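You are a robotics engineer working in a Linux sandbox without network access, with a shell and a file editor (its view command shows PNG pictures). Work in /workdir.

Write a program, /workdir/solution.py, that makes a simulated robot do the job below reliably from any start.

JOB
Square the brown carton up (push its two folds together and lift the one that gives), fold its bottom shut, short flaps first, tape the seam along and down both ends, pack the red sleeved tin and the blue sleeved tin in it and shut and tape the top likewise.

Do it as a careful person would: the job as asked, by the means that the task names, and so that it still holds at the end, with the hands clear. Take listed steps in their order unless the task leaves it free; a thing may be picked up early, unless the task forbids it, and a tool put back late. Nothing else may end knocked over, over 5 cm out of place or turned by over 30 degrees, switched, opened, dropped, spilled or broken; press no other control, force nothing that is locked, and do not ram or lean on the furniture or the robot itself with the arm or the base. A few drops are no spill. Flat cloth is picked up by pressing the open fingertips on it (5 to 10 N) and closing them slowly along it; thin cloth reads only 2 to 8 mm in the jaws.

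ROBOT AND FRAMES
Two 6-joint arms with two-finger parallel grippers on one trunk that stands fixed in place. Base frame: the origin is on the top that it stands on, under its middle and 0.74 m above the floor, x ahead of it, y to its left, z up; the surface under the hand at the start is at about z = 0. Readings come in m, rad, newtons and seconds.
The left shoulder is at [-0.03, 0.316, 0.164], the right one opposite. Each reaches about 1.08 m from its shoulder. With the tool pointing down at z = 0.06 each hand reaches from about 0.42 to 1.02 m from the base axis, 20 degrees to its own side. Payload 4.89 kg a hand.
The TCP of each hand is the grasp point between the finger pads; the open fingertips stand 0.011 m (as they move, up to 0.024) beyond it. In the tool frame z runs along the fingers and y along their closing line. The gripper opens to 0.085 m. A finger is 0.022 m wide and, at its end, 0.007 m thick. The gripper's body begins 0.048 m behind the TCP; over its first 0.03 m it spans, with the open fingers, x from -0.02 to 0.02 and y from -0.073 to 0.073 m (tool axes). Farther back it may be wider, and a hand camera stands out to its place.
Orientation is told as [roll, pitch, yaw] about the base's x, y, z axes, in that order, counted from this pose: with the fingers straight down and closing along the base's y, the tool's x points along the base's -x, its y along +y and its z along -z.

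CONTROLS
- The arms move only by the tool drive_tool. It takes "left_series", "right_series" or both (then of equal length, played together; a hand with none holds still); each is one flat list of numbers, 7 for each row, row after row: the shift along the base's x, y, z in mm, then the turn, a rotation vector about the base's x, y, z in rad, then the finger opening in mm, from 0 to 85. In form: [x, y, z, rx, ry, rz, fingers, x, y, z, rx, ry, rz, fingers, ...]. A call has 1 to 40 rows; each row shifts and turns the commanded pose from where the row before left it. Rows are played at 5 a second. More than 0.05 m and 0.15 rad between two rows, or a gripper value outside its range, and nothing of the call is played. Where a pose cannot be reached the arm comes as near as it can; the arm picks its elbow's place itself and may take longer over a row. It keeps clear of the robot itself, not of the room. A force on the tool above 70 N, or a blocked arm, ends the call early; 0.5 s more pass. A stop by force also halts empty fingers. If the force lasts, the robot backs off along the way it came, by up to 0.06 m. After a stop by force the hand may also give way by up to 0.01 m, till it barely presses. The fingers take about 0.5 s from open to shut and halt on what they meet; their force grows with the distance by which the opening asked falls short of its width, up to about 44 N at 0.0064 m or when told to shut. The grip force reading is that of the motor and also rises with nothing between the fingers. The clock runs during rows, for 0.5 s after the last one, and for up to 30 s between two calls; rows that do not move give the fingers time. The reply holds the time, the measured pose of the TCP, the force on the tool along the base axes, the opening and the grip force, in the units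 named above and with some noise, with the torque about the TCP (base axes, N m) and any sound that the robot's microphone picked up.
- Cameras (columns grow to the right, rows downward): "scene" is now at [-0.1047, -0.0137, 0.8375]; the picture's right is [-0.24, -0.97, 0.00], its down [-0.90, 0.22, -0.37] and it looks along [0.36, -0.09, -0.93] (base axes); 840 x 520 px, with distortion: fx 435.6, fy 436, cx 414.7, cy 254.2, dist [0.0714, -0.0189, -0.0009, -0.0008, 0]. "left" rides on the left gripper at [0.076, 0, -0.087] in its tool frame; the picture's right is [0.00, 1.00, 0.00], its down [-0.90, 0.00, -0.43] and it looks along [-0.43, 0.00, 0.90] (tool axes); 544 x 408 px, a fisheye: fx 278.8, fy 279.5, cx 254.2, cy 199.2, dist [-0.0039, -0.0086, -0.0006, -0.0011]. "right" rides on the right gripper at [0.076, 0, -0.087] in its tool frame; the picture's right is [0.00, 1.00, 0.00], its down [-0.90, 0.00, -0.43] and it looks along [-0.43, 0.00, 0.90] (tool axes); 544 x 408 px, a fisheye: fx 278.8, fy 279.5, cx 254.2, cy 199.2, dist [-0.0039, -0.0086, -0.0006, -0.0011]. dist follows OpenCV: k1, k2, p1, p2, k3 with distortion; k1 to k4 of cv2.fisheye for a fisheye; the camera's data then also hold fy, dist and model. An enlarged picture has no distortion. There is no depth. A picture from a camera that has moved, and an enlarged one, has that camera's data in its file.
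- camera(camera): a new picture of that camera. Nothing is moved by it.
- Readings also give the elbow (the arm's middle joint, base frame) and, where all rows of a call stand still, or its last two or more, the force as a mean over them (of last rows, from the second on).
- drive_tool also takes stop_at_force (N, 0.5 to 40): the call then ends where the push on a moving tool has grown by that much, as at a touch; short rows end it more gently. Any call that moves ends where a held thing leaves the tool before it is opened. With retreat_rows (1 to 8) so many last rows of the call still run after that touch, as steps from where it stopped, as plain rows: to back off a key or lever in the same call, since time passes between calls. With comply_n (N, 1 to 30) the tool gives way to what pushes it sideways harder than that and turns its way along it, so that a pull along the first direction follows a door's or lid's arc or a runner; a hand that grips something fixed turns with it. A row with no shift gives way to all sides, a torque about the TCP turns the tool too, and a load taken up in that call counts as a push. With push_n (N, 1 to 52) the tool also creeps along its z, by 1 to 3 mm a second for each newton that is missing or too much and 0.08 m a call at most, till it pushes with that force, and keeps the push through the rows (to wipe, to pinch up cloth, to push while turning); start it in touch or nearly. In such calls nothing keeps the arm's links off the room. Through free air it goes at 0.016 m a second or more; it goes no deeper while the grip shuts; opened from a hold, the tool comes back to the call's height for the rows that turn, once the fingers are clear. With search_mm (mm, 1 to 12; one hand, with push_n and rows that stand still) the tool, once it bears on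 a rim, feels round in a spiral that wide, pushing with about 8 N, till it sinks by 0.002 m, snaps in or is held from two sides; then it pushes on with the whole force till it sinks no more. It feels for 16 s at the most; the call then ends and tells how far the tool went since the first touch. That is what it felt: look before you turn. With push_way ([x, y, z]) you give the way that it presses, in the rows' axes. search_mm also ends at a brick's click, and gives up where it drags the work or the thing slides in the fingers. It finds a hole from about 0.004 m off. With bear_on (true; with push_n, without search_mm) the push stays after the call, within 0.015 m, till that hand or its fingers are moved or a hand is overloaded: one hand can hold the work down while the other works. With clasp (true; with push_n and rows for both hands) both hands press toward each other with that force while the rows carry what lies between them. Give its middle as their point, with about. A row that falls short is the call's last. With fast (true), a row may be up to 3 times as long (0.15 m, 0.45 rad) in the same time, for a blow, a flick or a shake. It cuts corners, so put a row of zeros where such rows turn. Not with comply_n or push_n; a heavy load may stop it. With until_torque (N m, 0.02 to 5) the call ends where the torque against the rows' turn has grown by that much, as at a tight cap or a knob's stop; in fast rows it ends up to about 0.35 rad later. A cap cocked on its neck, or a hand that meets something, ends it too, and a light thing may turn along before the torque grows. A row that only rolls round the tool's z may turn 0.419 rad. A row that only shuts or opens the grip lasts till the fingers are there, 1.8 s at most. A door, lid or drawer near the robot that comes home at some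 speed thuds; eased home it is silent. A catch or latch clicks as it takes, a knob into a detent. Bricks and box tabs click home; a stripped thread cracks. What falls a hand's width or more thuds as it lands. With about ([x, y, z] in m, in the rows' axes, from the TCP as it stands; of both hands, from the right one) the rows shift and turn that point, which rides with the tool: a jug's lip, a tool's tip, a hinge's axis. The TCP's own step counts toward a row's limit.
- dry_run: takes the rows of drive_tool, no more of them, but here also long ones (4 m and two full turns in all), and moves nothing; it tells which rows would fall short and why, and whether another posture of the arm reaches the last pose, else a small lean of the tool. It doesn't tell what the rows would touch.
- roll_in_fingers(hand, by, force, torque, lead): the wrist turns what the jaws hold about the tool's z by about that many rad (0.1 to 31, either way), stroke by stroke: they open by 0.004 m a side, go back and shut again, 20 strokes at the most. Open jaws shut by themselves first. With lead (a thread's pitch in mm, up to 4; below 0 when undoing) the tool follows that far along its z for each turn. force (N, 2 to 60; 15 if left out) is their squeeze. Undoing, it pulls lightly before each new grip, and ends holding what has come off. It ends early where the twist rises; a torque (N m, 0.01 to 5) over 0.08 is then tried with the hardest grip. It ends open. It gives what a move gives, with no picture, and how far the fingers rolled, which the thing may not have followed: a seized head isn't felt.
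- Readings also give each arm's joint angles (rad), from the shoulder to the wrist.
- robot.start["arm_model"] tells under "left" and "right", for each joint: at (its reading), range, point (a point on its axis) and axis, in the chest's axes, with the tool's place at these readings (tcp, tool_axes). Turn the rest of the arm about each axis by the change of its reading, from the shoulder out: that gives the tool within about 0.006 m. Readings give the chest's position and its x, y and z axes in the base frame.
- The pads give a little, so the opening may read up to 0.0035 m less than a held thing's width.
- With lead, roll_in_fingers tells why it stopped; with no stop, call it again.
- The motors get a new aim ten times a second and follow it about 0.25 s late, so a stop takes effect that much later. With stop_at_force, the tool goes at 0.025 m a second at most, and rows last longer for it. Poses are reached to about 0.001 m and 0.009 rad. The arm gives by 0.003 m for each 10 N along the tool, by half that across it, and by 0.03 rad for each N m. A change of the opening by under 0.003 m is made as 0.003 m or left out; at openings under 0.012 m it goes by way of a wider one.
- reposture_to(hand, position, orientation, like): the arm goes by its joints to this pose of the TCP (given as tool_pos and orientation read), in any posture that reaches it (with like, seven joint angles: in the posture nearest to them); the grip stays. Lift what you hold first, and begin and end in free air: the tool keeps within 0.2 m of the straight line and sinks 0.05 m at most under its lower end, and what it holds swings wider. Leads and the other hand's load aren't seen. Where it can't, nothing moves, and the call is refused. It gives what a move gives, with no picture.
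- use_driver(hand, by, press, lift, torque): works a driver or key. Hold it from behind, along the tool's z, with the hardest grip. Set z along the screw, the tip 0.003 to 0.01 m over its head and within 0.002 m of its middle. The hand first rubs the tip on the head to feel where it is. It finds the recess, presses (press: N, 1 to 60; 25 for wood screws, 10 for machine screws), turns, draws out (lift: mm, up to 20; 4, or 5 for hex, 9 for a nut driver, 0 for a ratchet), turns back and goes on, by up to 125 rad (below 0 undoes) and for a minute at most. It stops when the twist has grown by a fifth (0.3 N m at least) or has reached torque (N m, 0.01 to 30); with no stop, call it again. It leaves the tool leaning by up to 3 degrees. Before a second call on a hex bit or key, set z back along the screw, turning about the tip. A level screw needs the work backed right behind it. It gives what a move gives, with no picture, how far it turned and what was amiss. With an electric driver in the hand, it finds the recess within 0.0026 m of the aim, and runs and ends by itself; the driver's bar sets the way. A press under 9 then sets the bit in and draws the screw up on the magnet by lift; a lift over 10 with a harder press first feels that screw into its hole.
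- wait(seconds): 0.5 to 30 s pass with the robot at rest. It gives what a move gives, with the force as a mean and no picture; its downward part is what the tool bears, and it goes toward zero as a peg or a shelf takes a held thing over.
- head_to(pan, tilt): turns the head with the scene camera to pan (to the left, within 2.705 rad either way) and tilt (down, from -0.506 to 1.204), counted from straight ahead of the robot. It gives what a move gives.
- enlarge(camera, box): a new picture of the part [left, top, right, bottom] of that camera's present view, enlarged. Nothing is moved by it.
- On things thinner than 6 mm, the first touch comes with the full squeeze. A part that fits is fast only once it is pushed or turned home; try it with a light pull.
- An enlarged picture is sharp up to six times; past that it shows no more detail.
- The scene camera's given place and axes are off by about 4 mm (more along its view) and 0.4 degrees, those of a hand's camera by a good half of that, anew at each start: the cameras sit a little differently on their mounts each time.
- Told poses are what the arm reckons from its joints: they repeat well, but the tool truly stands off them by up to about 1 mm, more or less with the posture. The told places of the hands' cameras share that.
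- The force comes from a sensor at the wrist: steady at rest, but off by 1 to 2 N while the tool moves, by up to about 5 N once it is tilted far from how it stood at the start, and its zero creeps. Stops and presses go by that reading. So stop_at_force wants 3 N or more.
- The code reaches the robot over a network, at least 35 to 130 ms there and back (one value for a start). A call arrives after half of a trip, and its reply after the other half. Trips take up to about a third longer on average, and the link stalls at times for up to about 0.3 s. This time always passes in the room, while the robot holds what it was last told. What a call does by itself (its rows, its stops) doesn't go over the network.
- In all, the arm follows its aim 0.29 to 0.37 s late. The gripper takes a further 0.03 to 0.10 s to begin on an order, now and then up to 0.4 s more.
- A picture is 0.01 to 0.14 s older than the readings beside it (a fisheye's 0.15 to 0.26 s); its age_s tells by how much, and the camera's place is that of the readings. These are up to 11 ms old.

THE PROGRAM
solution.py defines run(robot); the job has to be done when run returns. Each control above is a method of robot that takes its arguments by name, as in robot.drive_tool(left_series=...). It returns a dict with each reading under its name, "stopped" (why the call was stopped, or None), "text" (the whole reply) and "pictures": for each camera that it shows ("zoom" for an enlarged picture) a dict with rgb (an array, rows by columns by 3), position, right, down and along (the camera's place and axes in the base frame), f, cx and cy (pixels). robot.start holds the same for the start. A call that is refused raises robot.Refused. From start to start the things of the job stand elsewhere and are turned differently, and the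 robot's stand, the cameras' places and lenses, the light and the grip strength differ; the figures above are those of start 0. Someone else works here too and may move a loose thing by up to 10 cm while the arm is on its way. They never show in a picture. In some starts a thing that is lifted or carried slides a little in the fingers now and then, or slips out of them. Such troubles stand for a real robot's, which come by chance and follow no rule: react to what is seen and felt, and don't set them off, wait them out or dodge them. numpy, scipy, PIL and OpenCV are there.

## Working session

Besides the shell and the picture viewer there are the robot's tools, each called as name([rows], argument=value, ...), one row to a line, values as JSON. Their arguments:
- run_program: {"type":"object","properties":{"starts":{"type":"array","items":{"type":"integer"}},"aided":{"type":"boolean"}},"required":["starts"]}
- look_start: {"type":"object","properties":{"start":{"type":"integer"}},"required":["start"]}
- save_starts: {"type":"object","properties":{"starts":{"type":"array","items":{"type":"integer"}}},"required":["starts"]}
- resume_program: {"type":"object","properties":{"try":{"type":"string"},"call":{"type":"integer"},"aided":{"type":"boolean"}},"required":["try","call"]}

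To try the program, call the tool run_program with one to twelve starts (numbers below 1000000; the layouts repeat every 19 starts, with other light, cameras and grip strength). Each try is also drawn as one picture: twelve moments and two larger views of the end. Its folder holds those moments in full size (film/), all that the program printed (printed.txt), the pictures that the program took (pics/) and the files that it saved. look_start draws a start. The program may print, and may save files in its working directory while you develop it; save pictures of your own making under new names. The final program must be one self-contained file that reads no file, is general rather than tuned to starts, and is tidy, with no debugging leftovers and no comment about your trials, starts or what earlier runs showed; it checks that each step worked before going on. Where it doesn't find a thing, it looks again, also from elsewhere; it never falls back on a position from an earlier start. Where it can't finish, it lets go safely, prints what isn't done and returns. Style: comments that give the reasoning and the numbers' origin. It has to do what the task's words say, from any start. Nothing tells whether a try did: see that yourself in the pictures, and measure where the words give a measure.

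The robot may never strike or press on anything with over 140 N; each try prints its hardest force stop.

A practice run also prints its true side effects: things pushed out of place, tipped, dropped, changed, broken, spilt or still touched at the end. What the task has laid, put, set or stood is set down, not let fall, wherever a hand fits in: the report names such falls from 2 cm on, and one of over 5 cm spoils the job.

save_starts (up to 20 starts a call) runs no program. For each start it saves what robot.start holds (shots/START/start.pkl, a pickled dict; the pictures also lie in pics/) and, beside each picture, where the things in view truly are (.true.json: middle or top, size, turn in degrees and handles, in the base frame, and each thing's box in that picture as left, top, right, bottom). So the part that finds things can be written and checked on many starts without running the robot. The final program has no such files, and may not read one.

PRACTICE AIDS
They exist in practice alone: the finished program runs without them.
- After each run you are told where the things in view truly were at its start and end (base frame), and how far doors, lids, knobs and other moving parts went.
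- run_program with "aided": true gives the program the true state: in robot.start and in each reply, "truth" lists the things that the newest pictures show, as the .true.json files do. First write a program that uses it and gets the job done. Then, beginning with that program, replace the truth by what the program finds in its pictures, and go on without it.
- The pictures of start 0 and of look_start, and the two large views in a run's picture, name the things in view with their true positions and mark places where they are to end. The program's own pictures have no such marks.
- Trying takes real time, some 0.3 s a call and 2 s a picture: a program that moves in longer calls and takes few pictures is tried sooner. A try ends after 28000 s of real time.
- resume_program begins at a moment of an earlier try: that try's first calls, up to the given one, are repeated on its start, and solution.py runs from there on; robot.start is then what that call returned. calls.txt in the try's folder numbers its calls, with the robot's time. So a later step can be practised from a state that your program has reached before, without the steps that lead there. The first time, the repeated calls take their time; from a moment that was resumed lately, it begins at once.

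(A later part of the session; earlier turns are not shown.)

```bash
cd /workdir; cat src/c_things.py; sed -n 1,330p src/e_job.py
```

```text
# ----------------------------------------------------------------------------------------- things

# The carton: 0.2 x 0.15 x 0.1 m inside, of 4 mm card, its flaps hinged at the card's inner face.
CARD, FLAP = 0.004, 0.075
INNER = np.array([0.1, 0.075, 0.05])   # half sizes
OUTER = INNER + CARD
# Lying flat, its frame is at the middle of the wide wall that lies on the table, x towards the fold
# that gives and y towards its top. The other fold stays on the table.
FIXED_FOLD, GIVING_FOLD, FLAT_HALF_WIDTH = -0.1, 0.25, INNER[2] + FLAP
FLAT_MIDDLE = (FIXED_FOLD + GIVING_FOLD) / 2
UPPER_WALL = np.array([INNER[0] - 0.01, FLAT_HALF_WIDTH, 2 * CARD])   # half sizes, with its flaps, short of the hands at its ends

# A tin's frame is on the table under its middle, x along it.
TIN = np.array([0.0585, 0.0285, 0.021])   # half sizes
TINS = "red tin", "blue tin"

# The tape gun lies on its side. Its frame is on the table under the middle of its outline, x to the
# nose, y to the roll's side.
ROLLER, ROLLER_RADIUS = np.array([0.141, -0.05, 0.029]), 0.0125
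HANDLE_LINE, HANDLE_WIDTH = -0.018, 0.022
GUN_BALLS = np.array(
    [[0.141, -0.05, z, 0.0135] for z in (0.012, 0.029, 0.046)] + [[0.115, -0.035, z, 0.02] for z in (0.018, 0.04)]
    + [[0.085, -0.025, 0.029, 0.034], [-0.015, -0.025, 0.025, 0.033]]
    + [[0.033 + 0.028 * cos(a), 0.0095 + 0.028 * sin(a), 0.029, 0.033] for a in range(0, 360, 60)]
    + [[x, HANDLE_LINE, 0.029, 0.018] for x in np.arange(-0.14, -0.03, 0.025)])
TIN_BALLS = np.array([[x, y, TIN[2], 0.024] for x in (-0.04, 0, 0.04) for y in (-0.01, 0.01)])
BALLS = {"gun": GUN_BALLS, **{name: TIN_BALLS for name in TINS}}
WIDTHS = {"gun": HANDLE_WIDTH, **{name: 2 * TIN[1] for name in TINS}}   # where they are gripped

# Blocks of the loose things: middle and half sizes.
BLOCKS = {"gun": [([0.033, 0.0095, 0.029], [0.05, 0.05, 0.029]), ([0.11, -0.035, 0.029], [0.045, 0.028, 0.029]),
                  ([-0.085, HANDLE_LINE, 0.027], [0.068, 0.012, 0.02])],
          "carton": [([FLAT_MIDDLE, 0, 0.006], [0.175, FLAT_HALF_WIDTH, 0.006])],
          **{name: [(TIN[2] * Z, TIN)] for name in TINS}}


def blocks_of(name, place):
    return [(place @ pose(middle), np.array(half)) for middle, half in BLOCKS[name]]


def load_of(name, grip):
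    """A held thing as balls in the tool frame; `grip` is the tool's pose in the thing's frame."""
    return laid_out(inverse(grip), BALLS[name])[0]


def footprint(x_from, x_to, half_width, step=0.025):
    """A rectangle on the table as a grid of points (balls without size)."""
    return np.array([[x, y, 0.005, 0] for x in sweep(x_from, x_to, step) for y in sweep(-half_width, half_width, step)])


CARTON_POINTS = footprint(FIXED_FOLD, GIVING_FOLD, FLAT_HALF_WIDTH)


FLAP_SIDES = X, -X, Y, -Y   # the short flaps, then the long ones


class Box:
    """The opened carton. Its frame is at the middle of its walls, x along the seams, z to its top."""

    def __init__(self, frame, shut=(), folded=(0, 0, 0, 0), angle=90):
        self.shut = shut       # the ends that are taped: -1 the bottom, 1 the top
        self.folded = folded   # how far each upper flap is folded in
        self.angle = angle     # between its walls
        self.low, self.high = (end * (OUTER + Z * (0 if end in shut else FLAP - CARD)) for end in (-1, 1))
        self.frame = raised(frame, -self.lowest(frame))
        self.upper_end = round(frame[2, 2])   # 0 while it lies on a wall
        self.flat_ends = shut + (self.upper_end,) * (min(folded[2:]) > 80)   # only tape keeps long flaps that far down

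    def but(self, **changes):
        return Box(**{"frame": self.frame, "shut": self.shut, "folded": self.folded, "angle": self.angle, **changes})

    def lowest(self, frame):
        return apply(frame, list(product(*zip(self.low, self.high))))[:, 2].min()

    def points(self):
        """A grid through the box with its flaps, as balls without size in its own frame."""
        return np.array([[*point, 0] for point in product(*[sweep(low, high, 0.04) for low, high in zip(self.low, self.high)])])

    def ground(self):
        """The frame on the table under it with x along the seam, pointing away from the robot or to its left."""
        x, y, yaw = table_place(self.frame)
        return on_table(x, y, 45 + wrapped(yaw - 45, 180))

    def top(self):
        """Height of the upper long flaps' outside once they are shut."""
        return self.frame[2, 3] + OUTER[2]

    def long_flap(self, side):
        """For the upper long flap on one side of the ground frame: its crease's pose, y outward, and its angle."""
        crease = self.ground() @ on_table(0, 0, 90 - 90 * side) @ pose([0, INNER[1], self.top() - CARD])
        return crease, self.folded[2 if crease[:3, 1] @ self.frame[:3, 1] > 0 else 3]

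    def solid(self):
        return [(self.frame @ pose((self.low + self.high) / 2), (self.high - self.low) / 2)]

    def walls(self):
        """Blocks for the box standing open at the top, with all its upper flaps up."""
        height = (self.top() - CARD + FLAP) / 2
        return [(self.ground() @ pose(side * axis * (OUTER - CARD / 2) + Z * height),
                 OUTER * (X + Y - axis) + axis * CARD / 2 + Z * height) for axis in (X, Y) for side in (1, -1)]

    def body(self, *extras):
        """Blocks for the standing box up to its shut upper flaps, and more given in its ground frame."""
        parts = [(Z * self.top() / 2, OUTER * (X + Y) + Z * self.top() / 2), *extras]
        return [(self.ground() @ pose(middle), np.array(half)) for middle, half in parts]

    def roofed(self):
        """Blocks for the standing box with its upper long flaps sprung back half way."""
        return self.body(([0, 0, self.top()], [INNER[0], 0.04, 0.05]))

    def blocks(self):
        return self.roofed() if min(self.folded[2:]) > 40 else self.solid()

    def plates(self):
        """The walls, flaps and taped ends, each as a corner and the two sides from there; and the edges that show."""
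        half = INNER + CARD / 2
        slant = 2 * half[1] * (X * cos(self.angle) - Y * sin(self.angle))   # the wall at +y stays where it is
        behind, ahead = half * (Y - X), half * (Y + X)
        feet = (ahead + slant, ahead), (behind, behind + slant), (ahead, behind), (behind + slant, ahead + slant)
        plates = [(a - half * Z, b - a, 2 * half * Z) for a, b in feet]
        edges = [(a - half * Z, a + half * Z) for a, _ in feet]
        for end in (1, -1):
            if end in self.flat_ends:
                plates.append((behind + end * half * Z, ahead - behind, slant))
                edges += [(a + end * half * Z, b + end * half * Z) for a, b in feet]
                continue
            for (a, b), side, angle in zip(feet, FLAP_SIDES, self.folded if end == self.upper_end else (0, 0, 0, 0)):
                hinge = end * Z * (INNER[2] - CARD * abs(side[0]))   # the short flaps' creases lie lower
                a, b, flap = a + hinge, b + hinge, FLAP * (end * Z * cos(angle) - side * sin(angle))
                plates.append((a, b - a, flap))
                edges += [(a + flap, b + flap), (a, a + flap), (b, b + flap)] + [(a, b)] * int(angle > 25)
        return np.array(plates), edges


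# ------------------------------------------------------------------------------------------ plans

def tin_grip(lean, camera, at=0):
    """The tool in a tin's frame: across it, the fingertips 18 mm down its sides, leant along it."""
    return pose([at, 0, 2 * TIN[2] + 0.002], leaning(X, lean, camera * X))


def gun_grip(lean, camera, at):
    """The tool in the gun's frame: across the handle, leant towards the nose."""
    return pose([at, HANDLE_LINE, 0.032], leaning(X, lean, camera * X))


# The gun's handle lies too near the right arm's base for an upright hand, so that hand leans over the
# roll, the farther back the more it leans. For taping the left hand comes from behind the handle.
FETCH_GRIPS = [gun_grip(lean, camera, at) for lean, at in ((22, -0.054), (30, -0.058), (12, -0.05), (0, -0.045), (40, -0.07))
               for camera in (1, -1)]
TAPING_GRIP = gun_grip(-44, 1, -0.05)
PACKING_GRIPS = [tin_grip(10 * end, end, -0.015 * end) for end in (1, -1)]   # one grip, from either end
TIN_GRIPS = [tin_grip(lean, camera) for lean in (0, 15, -15, 30, -30) for camera in (1, -1)]
JAWS = {"gun": 0.05, **{name: OPEN for name in TINS}}   # the opening with which the hand comes
APPROACH = 0.08   # a grip is lined up from this far back, where the hand's camera sees the thing whole

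LEG = 0.05        # how far the tape goes down each end wall, as the leaflet draws it
START_TILT, END_TILT, CUT_TILT = 5, 50, 36


def reaching(place, grip):
    """The tool lined up before a grip, at it, and lifted."""
    return [drawn_back(place @ grip, APPROACH), place @ grip, raised(place @ grip, 0.05)]


def gun_pose(along, height, tilt):
    """In the box's ground frame, the gun with its roller's middle there, its handle tilted ahead of upright."""
    nose, roll_side = -Z * cos(tilt) - X * sin(tilt), Z * sin(tilt) - X * cos(tilt)
    return placed(ROLLER, np.array([along, 0, height]), np.column_stack([nose, roll_side, np.cross(nose, roll_side)]))


def taping_outline(box, grip):
    """The tool's main poses in taping: five while a hand holds ahead of it, then five with that hand behind."""
    top = box.top()
    wall, over = OUTER[0] + ROLLER_RADIUS, top + ROLLER_RADIUS
    return [box.ground() @ gun_pose(*where) @ grip for where in (
        (-wall - 0.03, top - LEG, START_TILT), (-wall, top - LEG, START_TILT), (-wall, top - 0.03, START_TILT),
        (-wall, over, START_TILT), (-0.07, over, START_TILT + 5), (0.06, over, 40), (wall, over, END_TILT),
        (wall, top - LEG, END_TILT), (wall, top - LEG, CUT_TILT), (wall + 0.03, top - LEG, CUT_TILT))]


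def fold_edge(flat, lean, side, along, height):
    """A half open hand beside a fold, touching it with the fingertips' inner edges only.

    Flat finger faces would pinch both layers of card and lock the fold.
    """
    rotation = leaning(side * X, lean, side * X)
    return flat @ touching(np.array([along, 0, height]), rotation, 0.05, -side * X)


def fixed_fold_hand(flat, gap, height=0.004, lean=10):
    return fold_edge(flat, lean, -1, FIXED_FOLD - gap, height)


def giving_fold_hand(flat, angle, gap, lift):
    """The hand at the fold that gives, when the narrow wall under it stands at this angle."""
    return fold_edge(flat, 15, 1, INNER[0] + 2 * INNER[1] * cos(angle) + gap, CARD + 2 * INNER[1] * sin(angle) + lift)


def lying_box(flat):
    return Box(flat @ pose(0 * Z, turn(X, -90)))


def flap_hand(ground, hinge, outward, rotation, angle, radius=0.055):
    """Shut fingertips on the outside of a flap that is folded in by this angle."""
    push = -outward * cos(angle) - Z * sin(angle)
    point = hinge + (Z * cos(angle) - outward * sin(angle)) * radius - push * CARD
    return ground @ touching(point, rotation, SHUT, push)


def corner_grips(*ends):
    """In a long flap's frame, pinches on its corners, leant so far that the gripper's links stay beyond the box's end."""
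    return [pose([end * (INNER[0] - 0.012), CARD / 2, 0.05], leaning(end * X, lean, camera * X))
            for end, lean, camera in product(ends, (62, 55, 70), (1, -1))]


def least_room(*moves):
    return min(move.room for move in moves)


def is_at(place, site):
    """Near enough for the moves that were planned for a site to have room still."""
    return is_near(place, site, 0.008, 3.5)


def shift_to(box, axis, goal):
    """The shift over the table (x, y, yaw) that lines a box's own axis up with that of a pose."""
    return np.array([*(goal - box.frame)[:2, 3], wrapped(heading(goal[:3, :3] @ axis) - heading(box.frame[:3, :3] @ axis), 180)])


def half_way(box, site):
    return pose((site - box.frame)[:3, 3] / 2) @ box.frame


def upside_down(site, shut=()):
    return Box(site @ pose(0 * Z, turn(X, 180)), shut)


def swept(*moves):
    """All balls of the arms and of what they move, along these moves."""
    return np.vstack([part.reshape(-1, 4) for move in moves for part in (move.balls, move.moved)])


class Planner:
    """Chooses places on the table and the hands' moves. Nothing here moves the robot."""

    def __init__(self, cell):
        self.cell = cell
        self.left, self.right = cell.arms

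    @contextmanager
    def supposing(self, without=(), **blocks):
        """For a while, reckon with these blocks too, and without those named."""
        kept = self.cell.blocks
        self.cell.blocks = {name: part for name, part in {**kept, **blocks}.items() if name not in without}
        try:
            yield
        finally:
            self.cell.blocks = kept

    def floor_room(self, frames, balls, skip=()):
        """For each pose, the least room of these balls, laid out from it."""
        return self.cell.room_at(laid_out(frames, balls), skip).min(-1)

    def moving(self, move, frames, balls, name):
        """Count the room of the thing that a move takes through these poses toward the move's room."""
        room = self.floor_room(frames, balls, [name])
        move.moved, move.room = laid_out(frames, balls), min(move.room, room[np.argmax(room > 0):].min())   # it may start in touch
        if move.room <= 0:
            raise Trouble(f"no room to move the {name}")

    @staticmethod
    def best(candidates, moves_of, what, count=25):
        """The first candidate whose moves have room enough, else the roomiest of the first so many; and its moves."""
        found = []
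        for candidate in candidates[:count]:
            with suppress(Trouble):
                found.append((candidate, moves_of(candidate)))
                if least_room(*found[-1][1]) > ENOUGH:
                    break
        if not found:
            raise Trouble(f"no room {what}")
        return max(found, key=lambda result: least_room(*result[1]))

    # ---- places

    def carrying(self, arms, name, place, grips, spots):
        """The move that takes a loose thing to one of the spots, earlier ones by preference."""
        def moves():
            return [Move(reaching(place, grip) + reaching(spot, grip), spot) for spot in spots for grip in grips]

        arm = max(arms, key=lambda arm: self.cell.merit(self.cell.rate(arm, moves(), JAWS[name], work=name)).max(initial=-1))
        return self.cell.choose(arm, moves(), JAWS[name], work=name)

    def parking(self, name, spots, grips, reserved):
        """Those spots for a loose thing from which the left hand can take it, the best first, and their rooms.

        The thing had better be clear of the `reserved` balls, though the arms may find other moves.
        """
        balls = BALLS[name]
        room = self.floor_room(spots, balls, [name])
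        spots, room = spots[room > 0.008], room[room > 0.008]
        clear = (map_value(map_of(reserved), apply(spots, balls[:, :3])) - balls[:, 3]).min(-1) + 0.01
        merit = np.minimum(room, PLENTY) + np.minimum(clear, PLENTY) - np.linspace(0, 0.006, len(spots))
        order = np.argsort(-merit)[:1000]
        moves = [Move(reaching(spot, grip)) for spot in spots[order] for grip in grips]
        handy = self.cell.rate(self.left, moves, JAWS[name], work=name).reshape(-1, len(grips)).max(1)
        ranks = [k for k in np.argsort(-merit[order] - 2 * np.minimum(handy, PLENTY)) if handy[k] > 0.004]
        return spots[order][ranks], np.minimum(handy, np.minimum(room, clear)[order])[ranks]

    def tin_spots(self, name, place, site, reserved):
        """Where a tin can wait until it is packed; none if it can stay."""
        spots = [on_table(*spot) for spot in product(sweep(-0.04, 0.56, 0.012), sweep(-0.2, 0.35, 0.012), (0, 45, 90, 135))]
        spots.sort(key=lambda spot: norm(spot[:3, 3] - place[:3, 3]))
        with self.supposing(without=["carton"], box=Box(site, (-1,)).solid()):
            if any(self.parking(name, place[None], PACKING_GRIPS, reserved)[1] > ENOUGH):
                return []
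            spots = self.parking(name, np.array(spots), PACKING_GRIPS, reserved)[0]
        if not len(spots):
            raise Trouble(f"no free spot for the {name}")
        return [spot @ on_table(0, 0, yaw) for spot in spots[:12] for yaw in (0, 180)]

    def handing_over(self, site, home, reserved):
        """The right hand's move that lays the gun where the left hand can take it by its taping grip."""
        spots = np.array([on_table(*spot) for spot in product(sweep(0.18, 0.44, 0.02), sweep(-0.6, -0.2, 0.02), range(105, 300, 15))])
        with self.supposing(box=upside_down(site).roofed()):
            spots, rooms = self.parking("gun", spots, [TAPING_GRIP], reserved)
            spots, rooms = spots[rooms > 0][:150], rooms[rooms > 0][:150]
            moves = [Move(reaching(home, fetch) + reaching(spot, fetch), spot) for spot in spots for fetch in FETCH_GRIPS]
            rooms = np.minimum(self.cell.rate(self.right, moves, JAWS["gun"], work="gun"), np.repeat(rooms, len(FETCH_GRIPS)))
        if not (rooms > 0).any():
            raise Trouble("no spot to pass the gun from hand to hand")
        move = moves[self.cell.merit(rooms).argmax()]
        move.room, move.moved = rooms[moves.index(move)], laid_out(move.way, GUN_BALLS)
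        return move

    def taping_site(self, gun):
        """Where the box is to stand, and all moves made there.

        The seam has to lie about diagonal, so that the left arm has the gun at its own side.
        """
        sites = np.array([on_table(*site) for site in product(sweep(0.26, 0.365, 0.015), sweep(-0.2, 0.01, 0.015), (45, 35, 55))])
        free = self.floor_room(sites, footprint(-0.125, 0.125, OUTER[1]))
        sites, free = sites[free > 0.01], free[free > 0.01]
        moves = [Move(taping_outline(upside_down(site), TAPING_GRIP) + taping_outline(Box(site, (-1,)), TAPING_GRIP)) for site in sites]
        with self.supposing(without=["gun"]):
            room = np.minimum(self.cell.rate(self.left, moves, HANDLE_WIDTH, load_of("gun", TAPING_GRIP)), free)
        cost = [0.03 * norm((table_place(site) - [0.29, 0, 45]) * [1, 0.7, 0.003]) for site in sites]
        order = np.argsort(cost - np.minimum(room, PLENTY))

        def moves_of(site):
            with self.supposing(without=["gun"]):
                moves = self.closing(upside_down(site)) + self.closing(Box(site, (-1,)))
            return moves + [self.handing_over(site, gun, swept(*moves))]

        return self.best(sites[order[room[order] > 0]], moves_of, "to tape the box")

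    def turning_site(self, site):
        """Where the box is to be turned over and which way round, and the moves from the taping site and back."""
        places = [on_table(*place) for place in product(sweep(0.21, 0.33, 0.03), sweep(-0.2, 0.04, 0.04), (25, 5))]
        places = sorted(np.array(places)[self.floor_room(places, footprint(-0.14, 0.14, OUTER[1])) > 0.015], key=lambda place: apart(place, site)[0])

        def moves_of(candidate):
            place, sense = candidate
            first = self.rolling(upside_down(place, (-1,)), Y, sense, place)
            second = self.rolling(Box(first[0].way, (-1,)), Y, sense, place)
            return [*first, *second, *self.rolling(upside_down(site, (-1,)), Y, 0, place), self.steering(Box(second[0].way, (-1,)), site)]

        return self.best(list(product([site, *places], (1, -1))), moves_of, "to turn the box over", 150)

    def squaring_sites(self):
        sites = [on_table(*site) for site in product(sweep(0.18, 0.33, 0.015), sweep(-0.24, 0.14, 0.02), (-90, -83, -76, -68, -60, -100))]
        return np.array(sites)[self.floor_room(sites, footprint(FIXED_FOLD - 0.02, GIVING_FOLD + 0.02, FLAT_HALF_WIDTH), ["mounts"]) > 0.015]

    def squaring_site(self, flat, taping_site, others=()):
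        """Whether the flat carton is to stay or lie at another site, how far it is to slide as it opens, and the moves up to the taping site."""
        candidates = list(product([flat, *others], (0, 0.04, -0.04, 0.08, -0.08, -0.12)))
        pairs = [self.squaring(*candidate) for candidate in candidates]
        with self.supposing(carton=[(np.array([giving.way for _, giving in pairs]), UPPER_WALL)]):
            room = np.min([self.cell.rate(arm, moves, 0.05, work="carton") for arm, moves in zip(self.cell.arms, zip(*pairs))], 0)
        ends = np.array([site @ pose(X * slide) for site, slide in candidates])
        room = np.minimum(room, self.floor_room(ends, footprint(FIXED_FOLD - 0.04, INNER[0], FLAT_HALF_WIDTH), ["mounts", "carton"]))
        # Best of all it stays where it is, and ends near the taping site.
        cost = [0.3 * norm(end[:3, 3] - taping_site[:3, 3]) + 0.1 * abs(slide) + 0.04 * (site is not flat)
                + 0.1 * norm(site[:3, 3] - flat[:3, 3]) for end, (site, slide) in zip(ends, candidates)]
        order = np.argsort(cost - 6 * np.minimum(room, PLENTY))

        def moves_of(k):
            box = lying_box(ends[k])
            with self.supposing(without=["carton"]):
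                fixed, giving = self.together(*pairs[k])
                rolls = self.rolling(box, X, -1, half_way(box, taping_site))
                fixed.moved = laid_out([blend(flat, candidates[k][0], share) for share in (0.5, 1)] + [ends[k]], CARTON_POINTS)
                return [fixed, giving, *rolls, self.steering(Box(rolls[0].way), taping_site)]

        chosen, moves = self.best(order[room[order] > 0], moves_of, "to square the carton", 100)
        return candidates[chosen], moves

    # ---- moves

    def closing(self, box):
        """All moves that pack the standing box, if it has a bottom, and shut its upper end."""
        moves = [*self.taping(box), *self.short_folding(box), *self.long_folding(box)]
        return moves + [self.packing(box, corner) for corner in (1, -1) if box.shut]

    @staticmethod
    def squaring(flat, slide, first=2):
        """The outlines of both hands' moves in squaring from this angle on, the carton sliding lengthwise between them."""
        slid = flat @ pose(X * slide)
        stations = [(flat, max(first, angle)) for angle in (0, 0, 45, 60)] + [(slid, max(first, angle)) for angle in (65, 90, 105, 135)]
        fixed = [fixed_fold_hand(flat, 0.012, 0.06), fixed_fold_hand(flat, 0.012), *[fixed_fold_hand(frame, 0) for frame, _ in stations[2:5]],
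                 *[fixed_fold_hand(slid, gap, height, 25) for gap, height in ((0.003, 0.0095), (0.05, 0.06), (0.05, 0.15))]]
        giving = [giving_fold_hand(flat, first, 0.012, 0.05), giving_fold_hand(flat, first, 0.012, 0),
                  *[giving_fold_hand(frame, angle, 0, 0) for frame, angle in stations[2:]]]
        return Move(fixed), Move(giving, [frame @ pose(2 * INNER[1] * (X * cos(angle) + Z * sin(angle))) for frame, angle in stations])

    def together(self, fixed, giving):
        """Rate the two moves of squaring. The upper wall rises to the height of the arms' shoulders."""
        with self.supposing(without=["box"], carton=[(np.array(giving.way), UPPER_WALL)]):
            return self.cell.choose_pair([fixed], 0.05, [giving], 0.05, "carton")

    @staticmethod
    def floor_way(place, goal, room_at):
        """Corners (x, y, yaw) of a way over the table; room_at gives the room at each of a list of poses."""
        start, end = table_place(place), table_place(goal)
        end[2] = start[2] + wrapped(end[2] - start[2])
        return find_path(lambda places: room_at([on_table(*place) for place in places]), start, end, np.array([0.05, 0.05, 15]), 0.012)

    def sliding(self, place, grip, goal):
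        """The right hand's poses that slide the gun over the table; none if things are in the way."""
        def room_at(places):
            arm_room = self.cell.rate(self.right, [Move([place @ grip]) for place in places], HANDLE_WIDTH, work="gun")
            return np.minimum(arm_room, self.floor_room(places, GUN_BALLS, ["gun"]))

        with suppress(Trouble):
            corners = self.floor_way(place, goal, room_at)
            return [on_table(*place) @ grip for a, b in zip(corners, corners[1:]) for place in np.linspace(a, b, 9)[1:]]

    def dragging(self, flat, site):
        """One hand's move that slides the flat carton under two fingertips."""
        corners, way = self.floor_way(flat, site, lambda places: self.floor_room(places, CARTON_POINTS, ["carton", "mounts"])), [flat]
        for a, b in zip(corners, corners[1:]):
            # The fingertips turn it only while it also slides, by 0.4 m a radian; in a tight turn they go round in circles.
            circles = max(0, int(np.ceil((0.4 * np.radians(abs(b - a)[2]) - norm((b - a)[:2])) / (2 * np.pi * 0.01))))
            for share in np.linspace(0, 1, max(5, 6 * circles)):
                angle = 360 * circles * share
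                way.append(on_table(*a + (b - a) * share + 0.01 * (circles > 0) * (X * cos(angle) + Y * sin(angle))))
        way.append(site)

        def moves():
            holds = [touching(np.array([at, 0, 0.011]), leaning(X, lean, camera * X), OPEN, -Z)
                     for at in (0.04, 0, 0.09) for lean in (0, -15, 15, -30, 30) for camera in (1, -1)]
            return [Move([raised(flat @ hold, 0.06), *[place @ hold for place in way], raised(way[-1] @ hold, 0.06)]) for hold in holds]

        arm = max(self.cell.arms, key=lambda arm: self.cell.merit(self.cell.rate(arm, moves(), OPEN, work="carton")).max())
        return self.cell.choose(arm, moves(), OPEN, work="carton")

    def rolling(self, box, axis, sense, goal):
        """Both hands' moves that roll the clasped box a quarter turn about its own x or y axis.

        One hand's two fingertips turn it, the other's shut tips are the pivot. `sense` is 1, -1, or 0
        for no roll; meanwhile that axis goes over the table to line up with that of the pose `goal`.
        """
        # A box that is only shifted can be taken higher up, by steeper hands.
```

```bash
cd /workdir; sed -n 330,680p src/e_job.py
```

```text
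        # A box that is only shifted can be taken higher up, by steeper hands.
        middle, cones = (box.frame[:3, 3], (56, 48, 64)) if sense else (box.frame[:3, 3] + Z * 0.025, (64, 72, 78))
        half, about = OUTER @ axis, box.frame[:3, :3] @ axis
        leftward = about * np.sign(about[1])
        # The box is lifted, turned and set down. It may lag behind the hand, so it never sinks while it turns.
        shares = np.array([0, *sweep(0, 1, 1 / 12), 1])
        unrolled = shifted(box.frame, shares[:, None] * shift_to(box, axis, goal))
        frames = np.array([frame @ pose(0 * Z, turn(axis, 90 * sense * share)) for frame, share in zip(unrolled, shares)])
        frames[:, 2, 3] -= [box.lowest(frame) for frame in frames]
        frames[1:-1, 2, 3] = np.maximum.accumulate(frames[1:-1, 2, 3]) + 0.012
        unrolled[:, 2, 3] = frames[:, 2, 3]

        def clasping(outward, cone, swing, opening):
            rotation = axes(-outward * cos(cone) - turn(leftward, swing) @ Z * sin(cone), outward)
            tool = touching(middle + outward * (half - 0.002), rotation, opening, -outward)   # 2 mm each make 5 N
            steps = (frames if opening else unrolled) @ inverse(box.frame)
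            near, far = ([raised(step @ pose(outward * gap) @ tool, lift) for step in steps[[0, -1]]] for gap, lift in ((0.02, 0), (0.04, 0.02)))
            return Move([far[0], near[0], *steps @ tool, near[1], far[1]], frames[-1])

        pairs = []
        for turner in self.cell.arms:
            choices = []
            for arm, outward in ((self.left, leftward), (self.right, -leftward)):
                if arm is turner:   # it swings through a quarter turn, so it starts 45 degrees back
                    opening, swings = 0.06, np.array([0, 15, -15, 30, -30]) - 45 * sense * np.sign(about[1])
                else:
                    opening, swings = SHUT, (0, 25, -25, 50, -50)
                choices += [[clasping(outward, cone, swing, opening) for cone in cones for swing in swings], opening]
            with self.supposing(box=carried(box.solid(), frames[np.pad(range(len(frames)), 2, "edge")] @ inverse(box.frame))), suppress(Trouble):
                pairs.append(self.cell.choose_pair(*choices, "box"))
        if not pairs:
            raise Trouble("the arms have no room to roll the box")
        pair = pairs[self.cell.merit(np.array([least_room(*pair) for pair in pairs])).argmax()]
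        self.moving(pair[0], frames, box.points(), "box")
        return pair

    def steering(self, box, site):
        """One hand's move that slides the standing box to a site, holding it by an upper long flap."""
        ground, grips, folded = box.ground(), [], max(box.folded[2:]) > 20
        way, opening = [blend(ground, site, share) for share in sweep(0, 1, 0.25)], 0.03 if folded else 0.04
        rim = [pose([0, CARD / 2, FLAP - 0.012], leaning(X, lean, camera * X)) for lean in (0, 15, -15, 30, -30) for camera in (1, -1)]
        for crease, angle in map(box.long_flap, (1, -1)):
            grips += [inverse(ground) @ crease @ pose(0 * Z, turn(X, angle)) @ grip for grip in (corner_grips(1, -1) if folded else rim)]

        def moves_of(arm):
            moves = [Move([drawn_back(ground @ grip, 0.06), *[place @ grip for place in way], drawn_back(site @ grip, 0.06)]) for grip in grips]
            return [self.cell.choose(arm, moves, opening, work="box")]

        with self.supposing(box=carried(box.blocks(), [ground, *way, site] @ inverse(ground))):
            move, = self.best(self.cell.arms, moves_of, "to take the box by a flap")[1]
        self.moving(move, way, footprint(-OUTER[0], OUTER[0], OUTER[1]), "box")
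        return move

    def short_folding(self, box):
        """Both hands' moves that fold a short flap each, so that their pushes cancel."""
        ground, top = box.ground(), box.top()

        def moves(outward):
            hinge, found = outward * INNER[0] + Z * (top - 2 * CARD), []
            for lean, aside, camera in product((20, 10, 30), (0, 10, -10), (1, -1)):
                rotation = turn(X, aside) @ leaning(outward, lean, camera * outward)
                poses = [flap_hand(ground, hinge, outward, rotation, angle) for angle in (-20, *sweep(0, 120, 10), 90, 50)]
                found.append(Move([raised(poses[0], 0.05), *poses, raised(poses[-1], 0.06)]))
            return found

        with self.supposing(box=box.body(*[([0, side * INNER[1], top], [INNER[0], CARD, FLAP]) for side in (1, -1)])):
            return self.cell.choose_pair(moves(X), SHUT, moves(-X), SHUT, "box")

    def long_folding(self, box):
        """The moves that turn one long flap by its corner, hold the short ones down meanwhile, and shut each long one."""
        ground, top = box.ground(), box.top()

        def shutting(outward):
            hinge, found = outward * INNER[1] + Z * (top - CARD), []
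            for lean, aside, camera in product((35, 25, 45), (0, 20, -20), (outward, -outward, X, -X)):
                rotation = turn(Y, aside) @ leaning(outward, lean, camera)
                poses = [flap_hand(ground, hinge, outward, rotation, angle) for angle in (-20, *sweep(-5, 93, 10), 60, 30)]
                found.append(Move([pose(ground[:3, :3] @ outward * 0.03 + Z * 0.03) @ poses[0], *poses, raised(poses[-1], 0.06)]))
            return found

        (crease, folded), pinches = box.long_flap(1), []
        for grip in corner_grips(1):
            poses = [crease @ pose(0 * Z, turn(X, angle)) @ grip for angle in (*np.linspace(folded, 48, 7), 32, 18)]
            pinches.append(Move([drawn_back(poses[0], 0.06), *poses, drawn_back(poses[-1], 0.06)]))
        holds = [ground @ touching(np.array([0, -0.03, top - 2 * CARD]), leaning(-Y, lean, camera * Y), OPEN, -Z)
                 for lean, camera in product((0, 5), (-1, 1))]
        with self.supposing(box=box.body(*[([0, side * INNER[1], top], [INNER[0], CARD, FLAP]) for side in (1, -1)])):
            pinch, hold = self.cell.choose_pair(pinches, 0.03, [Move([raised(hold, 0.11), hold]) for hold in holds], OPEN, "box")
        with self.supposing(box=box.body()):
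            right = self.cell.choose(self.right, shutting(-Y), SHUT, work="box", beside=pinch.balls[-4:])
            return pinch, hold, right, self.cell.choose(self.left, shutting(Y), SHUT, work="box", beside=right.balls[-4:])

    def taping(self, box, grip=TAPING_GRIP):
        """The outline of the left hand's move with the gun, and the right hand's holds ahead of it and behind it."""
        def holds(places, yaws):
            """The open hand across the seam, a fingertip on each long flap."""
            tools = [box.ground() @ touching(np.array([at, 0, box.top()]), turn(Z, yaw) @ leaning(X, lean, camera * X), 0.065, -Z)
                     for at, yaw, lean, camera in product(places, yaws, (40, 25, 55, 10), (1, -1))]
            return [Move([raised(tool, 0.07), tool]) for tool in tools]

        with self.supposing(without=["gun"], box=box.body()):
            taper = self.cell.choose(self.left, [Move(taping_outline(box, grip))], HANDLE_WIDTH, load_of("gun", grip), "box")
            ahead = self.cell.choose(self.right, holds((0.05, 0.07, 0.03), (-20, -35, 0, -50)), 0.065, work="box", beside=taper.balls[:5])
            behind = self.cell.choose(self.right, holds((-0.075, -0.06), (180, 165, 195, 150, 210)), 0.065, work="box", beside=taper.balls[5:])
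        return taper, ahead, behind

    def peeking(self, box):
        """A move of the left hand to where its camera sees the box's far end wall."""
        moves = [Move([box.ground() @ pose([out, 0, box.top() + up], leaning(X, lean, camera * X))])
                 for out, up, lean, camera in product((0.19, 0.16), (0.04, 0.08), (45, 30, 15), (1, -1))]
        return self.cell.choose(self.left, moves, self.left.opening)

    def packing(self, box, corner):
        """The left hand's move that lays a tin lengthwise in one of two opposite corners, and then pushes it to the wall.

        The knuckles are nearly as wide as the box, so the hand goes in along its middle and then swings
        about them. Two fingers do not fit beside two tins, so the tins lie staggered and are held near
        their outer ends.
        """
        ground = box.ground() @ on_table(0, 0, 90 + 90 * corner)
        tool, rim = pose(Z * 2 * CARD) @ PACKING_GRIPS[0], box.top() - CARD + FLAP
        knuckles = drawn_back(tool, 0.095)[:3, 3]
        poses = [ground @ pose([-out, 0, height]) @ placed(knuckles, knuckles, turn(X, swing)) @ tool for out, swing, height in (
            (0.02, 0, rim + 0.02), (0.02, 0, 0.05), (0.035, 9, 0.046), (0.035, 9, 0.003), (0.02, -11, 0.046), (0.02, -11, 0.002), (0.02, 5.5, 0.002))]
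        with self.supposing(box=box.walls()):
            return self.cell.choose(self.left, [Move(poses)], 2 * TIN[1], work="box")


# -------------------------------------------------------------------------------------------- job

TRIES = 5   # for each action of a step


class Job:
    """The steps of the job, and where the things are believed to be."""

    def __init__(self, robot):
        self.cell = Cell(robot)
        self.eyes, self.plan = Eyes(self.cell), Planner(self.cell)
        self.left, self.right = self.cell.arms
        self.places = {}       # of the things that lie on the table
        self.parked = {}       # where the tins are out of the way
        self.held = {}         # for a hand's side: the name of what it holds, its grip, and where that lay
        self.packed = set()
        self.box = None        # once the carton has been opened
        self.shapes = []       # what else may have become of the box since it was last seen
        self.squaring_site = self.rolling_site = self.taping_site = self.turning_site = self.sense = None
        self.gun_spot = self.gun_home = self.reserved = None
        self.gun_stays = False

    # ---- keeping track

    def set_place(self, name, place):
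        self.places[name] = place
        self.cell.blocks[name] = blocks_of(name, place)

    def forget(self, name):
        self.places.pop(name, None)
        self.cell.blocks.pop(name, None)

    def set_box(self, box, *shapes):
        self.box, self.shapes = box, list(shapes)
        self.cell.blocks["box"] = box.blocks() if box else []

    def missing(self):
        return [name for name in BALLS if name not in self.places and name not in self.packed]

    def look_around(self):
        """Take the arms out of the way and see where everything is now."""
        if set(self.missing()) & set(TINS) and self.box and self.box.upper_end == 1:
            self.cell.travel(self.left, self.plan.packing(self.box, 1).poses[0], OPEN)
            self.packed |= self.eyes.tins_in(self.box, self.left)
        picture = self.eyes.look()
        if self.box and "carton" in self.places:   # has it opened?
            box, score = find_box(picture, [self.box, *self.shapes], self.cell.clutter)
            if score > BOX_FOUND + 0.05 and box.angle > 15:
                self.forget("carton")
            self.set_box(None if "carton" in self.places else box)
        lost = self.missing()
        for name in sorted(self.places, key=lambda name: name != "gun"):
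            place, score = find_again(picture, name, self.places)
            if score > FOUND:   # else it is hidden, and a hand's camera will check before it is taken
                self.set_place(name, self.eyes.flat_carton(place) if name == "carton" else place)
            elif name == "carton":
                lost.append(name)
        if self.box:
            self.look_at_box(picture)
        for name, place in self.eyes.find_things(lost, self.places)[0].items() if lost else ():
            self.set_place(name, place)

    def look_at_box(self, picture):
        box, close_up = self.eyes.box(picture, [self.box, *self.shapes])
        self.set_box(box)
        if box.flat_ends != box.shut and shows_tape(close_up, box, -1, 0):
            with suppress(Trouble):   # without room for a look at the far wall, the rest has to do
                self.cell.begin(self.plan.peeking(box))
                if not shows_tape(self.eyes.hand_picture(self.left), box, 1):
                    return
            self.set_box(Box(box.frame, box.flat_ends))

    def check_in_place(self):
        """Look past the arms whether someone has moved the carton while they were on their way."""
        picture = self.eyes.glance()
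        if self.box:
            box, score = find_box(picture, [self.box, *self.shapes], self.cell.clutter)
            if score > BOX_FOUND + 0.05 and not is_near(box.frame, self.box.frame, 0.012, 6):
                self.set_box(box, *self.shapes)
                raise Trouble("the box is not where it was")
        else:
            place, score = find_again(picture, "carton", self.places)
            if score > FOUND and not is_near(place, self.places["carton"], 0.012, 4):
                self.set_place("carton", place)
                raise Trouble("the carton is not where it was")

    def let_go(self):
        """After a mishap: free the hands, and set down what one of them still holds."""
        cell = self.cell
        for arm in cell.arms:
            arm.aim = arm.tool
            if arm.side not in self.held or abs(arm.width - WIDTHS[self.held[arm.side][0]]) > 0.007:
                self.open(arm, min(arm.width + 0.016, OPEN))
        with suppress(Trouble):
            self.check_in_place()
        cell.withdraw()
        for arm in [arm for arm in cell.arms if arm.side in self.held]:
            name, grip, origin = self.held[arm.side]
            spots = shifted(origin, np.array(sorted(product(sweep(-0.12, 0.12, 0.02), sweep(-0.12, 0.12, 0.02), [0]), key=np.linalg.norm)))
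            room = np.minimum(self.plan.floor_room(spots, BALLS[name]), cell.rate(arm, [Move(reaching(spot, grip)) for spot in spots], arm.width))
            self.put(arm, spots[np.argmax(room > 0.004)])

    # ---- loose things

    def pick(self, arm, name, grips, spot=None):
        """Grip a loose thing by the best of the grips with which it can also be set down on `spot`."""
        cell, place = self.cell, self.places[name]
        moves = [Move(reaching(place, grip) + ([] if spot is None else reaching(spot, grip)), grip) for grip in grips]
        move = cell.choose(arm, moves, JAWS[name], work=name)
        cell.begin(move)
        self.forget(name)   # it has to be searched for unless it shows here
        self.set_place(name, self.eyes.loose_thing(name, {**self.places, name: place}, arm))
        if not is_near(self.places[name], place, 0.02, 12):
            raise Trouble(f"the {name} is not where it was")
        above, tool, _ = reaching(self.places[name], move.way)
        cell.drive({arm: [above, drawn_back(tool, 0.05)]})
        cell.drive({arm: [tool]}, 0.006, guard=12)
        cell.grip(arm, SHUT)
        if abs(arm.width - WIDTHS[name]) > 0.007:
            raise Trouble(f"the fingers missed the {name}")
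        return move.way

    def lift(self, arm, name, grip):
        self.held[arm.side], arm.load = (name, grip, self.places[name]), load_of(name, grip)
        self.forget(name)
        self.cell.drive({arm: [raised(arm.aim, 0.05)]}, 0.015)

    def open(self, arm, opening):
        self.held.pop(arm.side, None)
        arm.load = NO_LOAD
        self.cell.grip(arm, opening)

    def leave(self, arm, name, place):
        """Let go of a thing that is on the table, and draw the hand back."""
        self.open(arm, JAWS[name] if name == "gun" else arm.width + 0.016)
        self.set_place(name, place)
        self.cell.drive({arm: [drawn_back(arm.aim, APPROACH)]}, 0.025)

    def put(self, arm, place):
        """Set a held thing down on the table."""
        name, grip, _ = self.held[arm.side]
        self.cell.travel(arm, raised(place @ grip, 0.05))
        self.cell.drive({arm: [raised(place @ grip, 0.025)]}, 0.02)
        self.cell.lower(arm, place @ grip, 15)
        self.leave(arm, name, place)

    def is_parked(self, name):
        return name in self.packed or name in self.parked and is_near(self.places[name], self.parked[name], 0.012, 10)

    def park_tins(self):
        """Move each tin that is in the way, or that the left hand cannot take as it has to for packing."""
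        for name in sorted([name for name in TINS if not self.is_parked(name)], key=lambda name: -self.places[name][0, 3]):
            spots = self.plan.tin_spots(name, self.places[name], self.taping_site, self.reserved)
            if spots:
                move = self.plan.carrying(self.cell.arms, name, self.places[name], TIN_GRIPS, spots)
                self.lift(move.arm, name, self.pick(move.arm, name, TIN_GRIPS, move.way))
                self.put(move.arm, move.way)
            self.parked[name] = self.places[name]

    def move_gun(self, spots):
        """The right hand takes the gun to one of the spots. It slides it if it can: lifted flat, the gun pivots in a weak grip."""
        spot = self.plan.carrying([self.right], "gun", self.places["gun"], FETCH_GRIPS, spots).way
        grip = self.pick(self.right, "gun", FETCH_GRIPS, spot)
        self.gun_home = self.places["gun"] if self.gun_home is None else self.gun_home
        way = self.plan.sliding(self.places["gun"], grip, spot)
        if way:
            self.cell.drive({self.right: way}, 0.015, 0.08)
            self.leave(self.right, "gun", spot)
        else:
            self.lift(self.right, "gun", grip)
            self.put(self.right, spot)

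    def fetch_gun(self):
        self.move_gun([self.gun_spot])

    def return_gun(self):
        """Lay the gun back, as near to where it lay as the right arm has room."""
        steps = sorted(product((0, 0.015, -0.015), (0, 0.015, -0.015), (0, 10, -10)), key=np.count_nonzero)
        self.move_gun(shifted(self.gun_home, np.array(steps)))

    # ---- making room

    def survey(self):
        for name, place in self.eyes.survey().items():
            self.set_place(name, place)

    def choose_sites(self):
        """Decide where each step is done. The tins are left out of that: they will make way."""
        plan, gun = self.plan, self.places["gun"]
        with plan.supposing(without=["carton", *TINS]):
            self.taping_site, taping = plan.taping_site(gun)
            (self.turning_site, self.sense), turning = plan.turning_site(self.taping_site)
            (self.squaring_site, slide), squaring = plan.squaring_site(self.places["carton"], self.taping_site, plan.squaring_sites())
            self.rolling_site = lying_box(self.squaring_site @ pose(X * slide))
            # If it can, the gun stays on its spot between the two tapings. Else it goes back while the box is turned over.
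            with suppress(Trouble):
                handing = plan.handing_over(self.taping_site, gun, swept(*taping[:-1], *turning))
                if handing.room > min(ENOUGH, taping[-1].room):
                    self.gun_stays, taping[-1] = True, handing
        self.gun_spot, self.reserved = taping[-1].way, swept(*taping, *turning, *squaring)

    @staticmethod
    def will_do(place, site, moves_of):
        """Whether a place has room for the moves that are to be made there; at the site itself any room has to do."""
        with suppress(Trouble):
            return least_room(*moves_of()) > (0 if is_at(place, site) else 0.006)

    def carton_is_placed(self):
        flat = self.places.get("carton")
        return self.box or self.will_do(flat, self.squaring_site, lambda: self.plan.squaring_site(flat, self.taping_site)[1])

    def drag_carton(self):
        """Slide the flat carton to the squaring site."""
        cell, move = self.cell, self.plan.dragging(self.places["carton"], self.squaring_site)
        arm, poses = move.arm, move.poses
        cell.begin(move)
        self.check_in_place()
        unloaded = arm.force
        cell.drive({arm: [raised(poses[1], 0.002)]}, 0.015)
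        cell.press(arm, -Z, 18, 0.0003, unloaded)
        sunk = arm.aim[2, 3] - poses[1][2, 3]
        self.set_place("carton", self.squaring_site)
        cell.drive({arm: [raised(tool, sunk) for tool in poses[1:-1]]}, 0.012, 0.05, settle=True)
```

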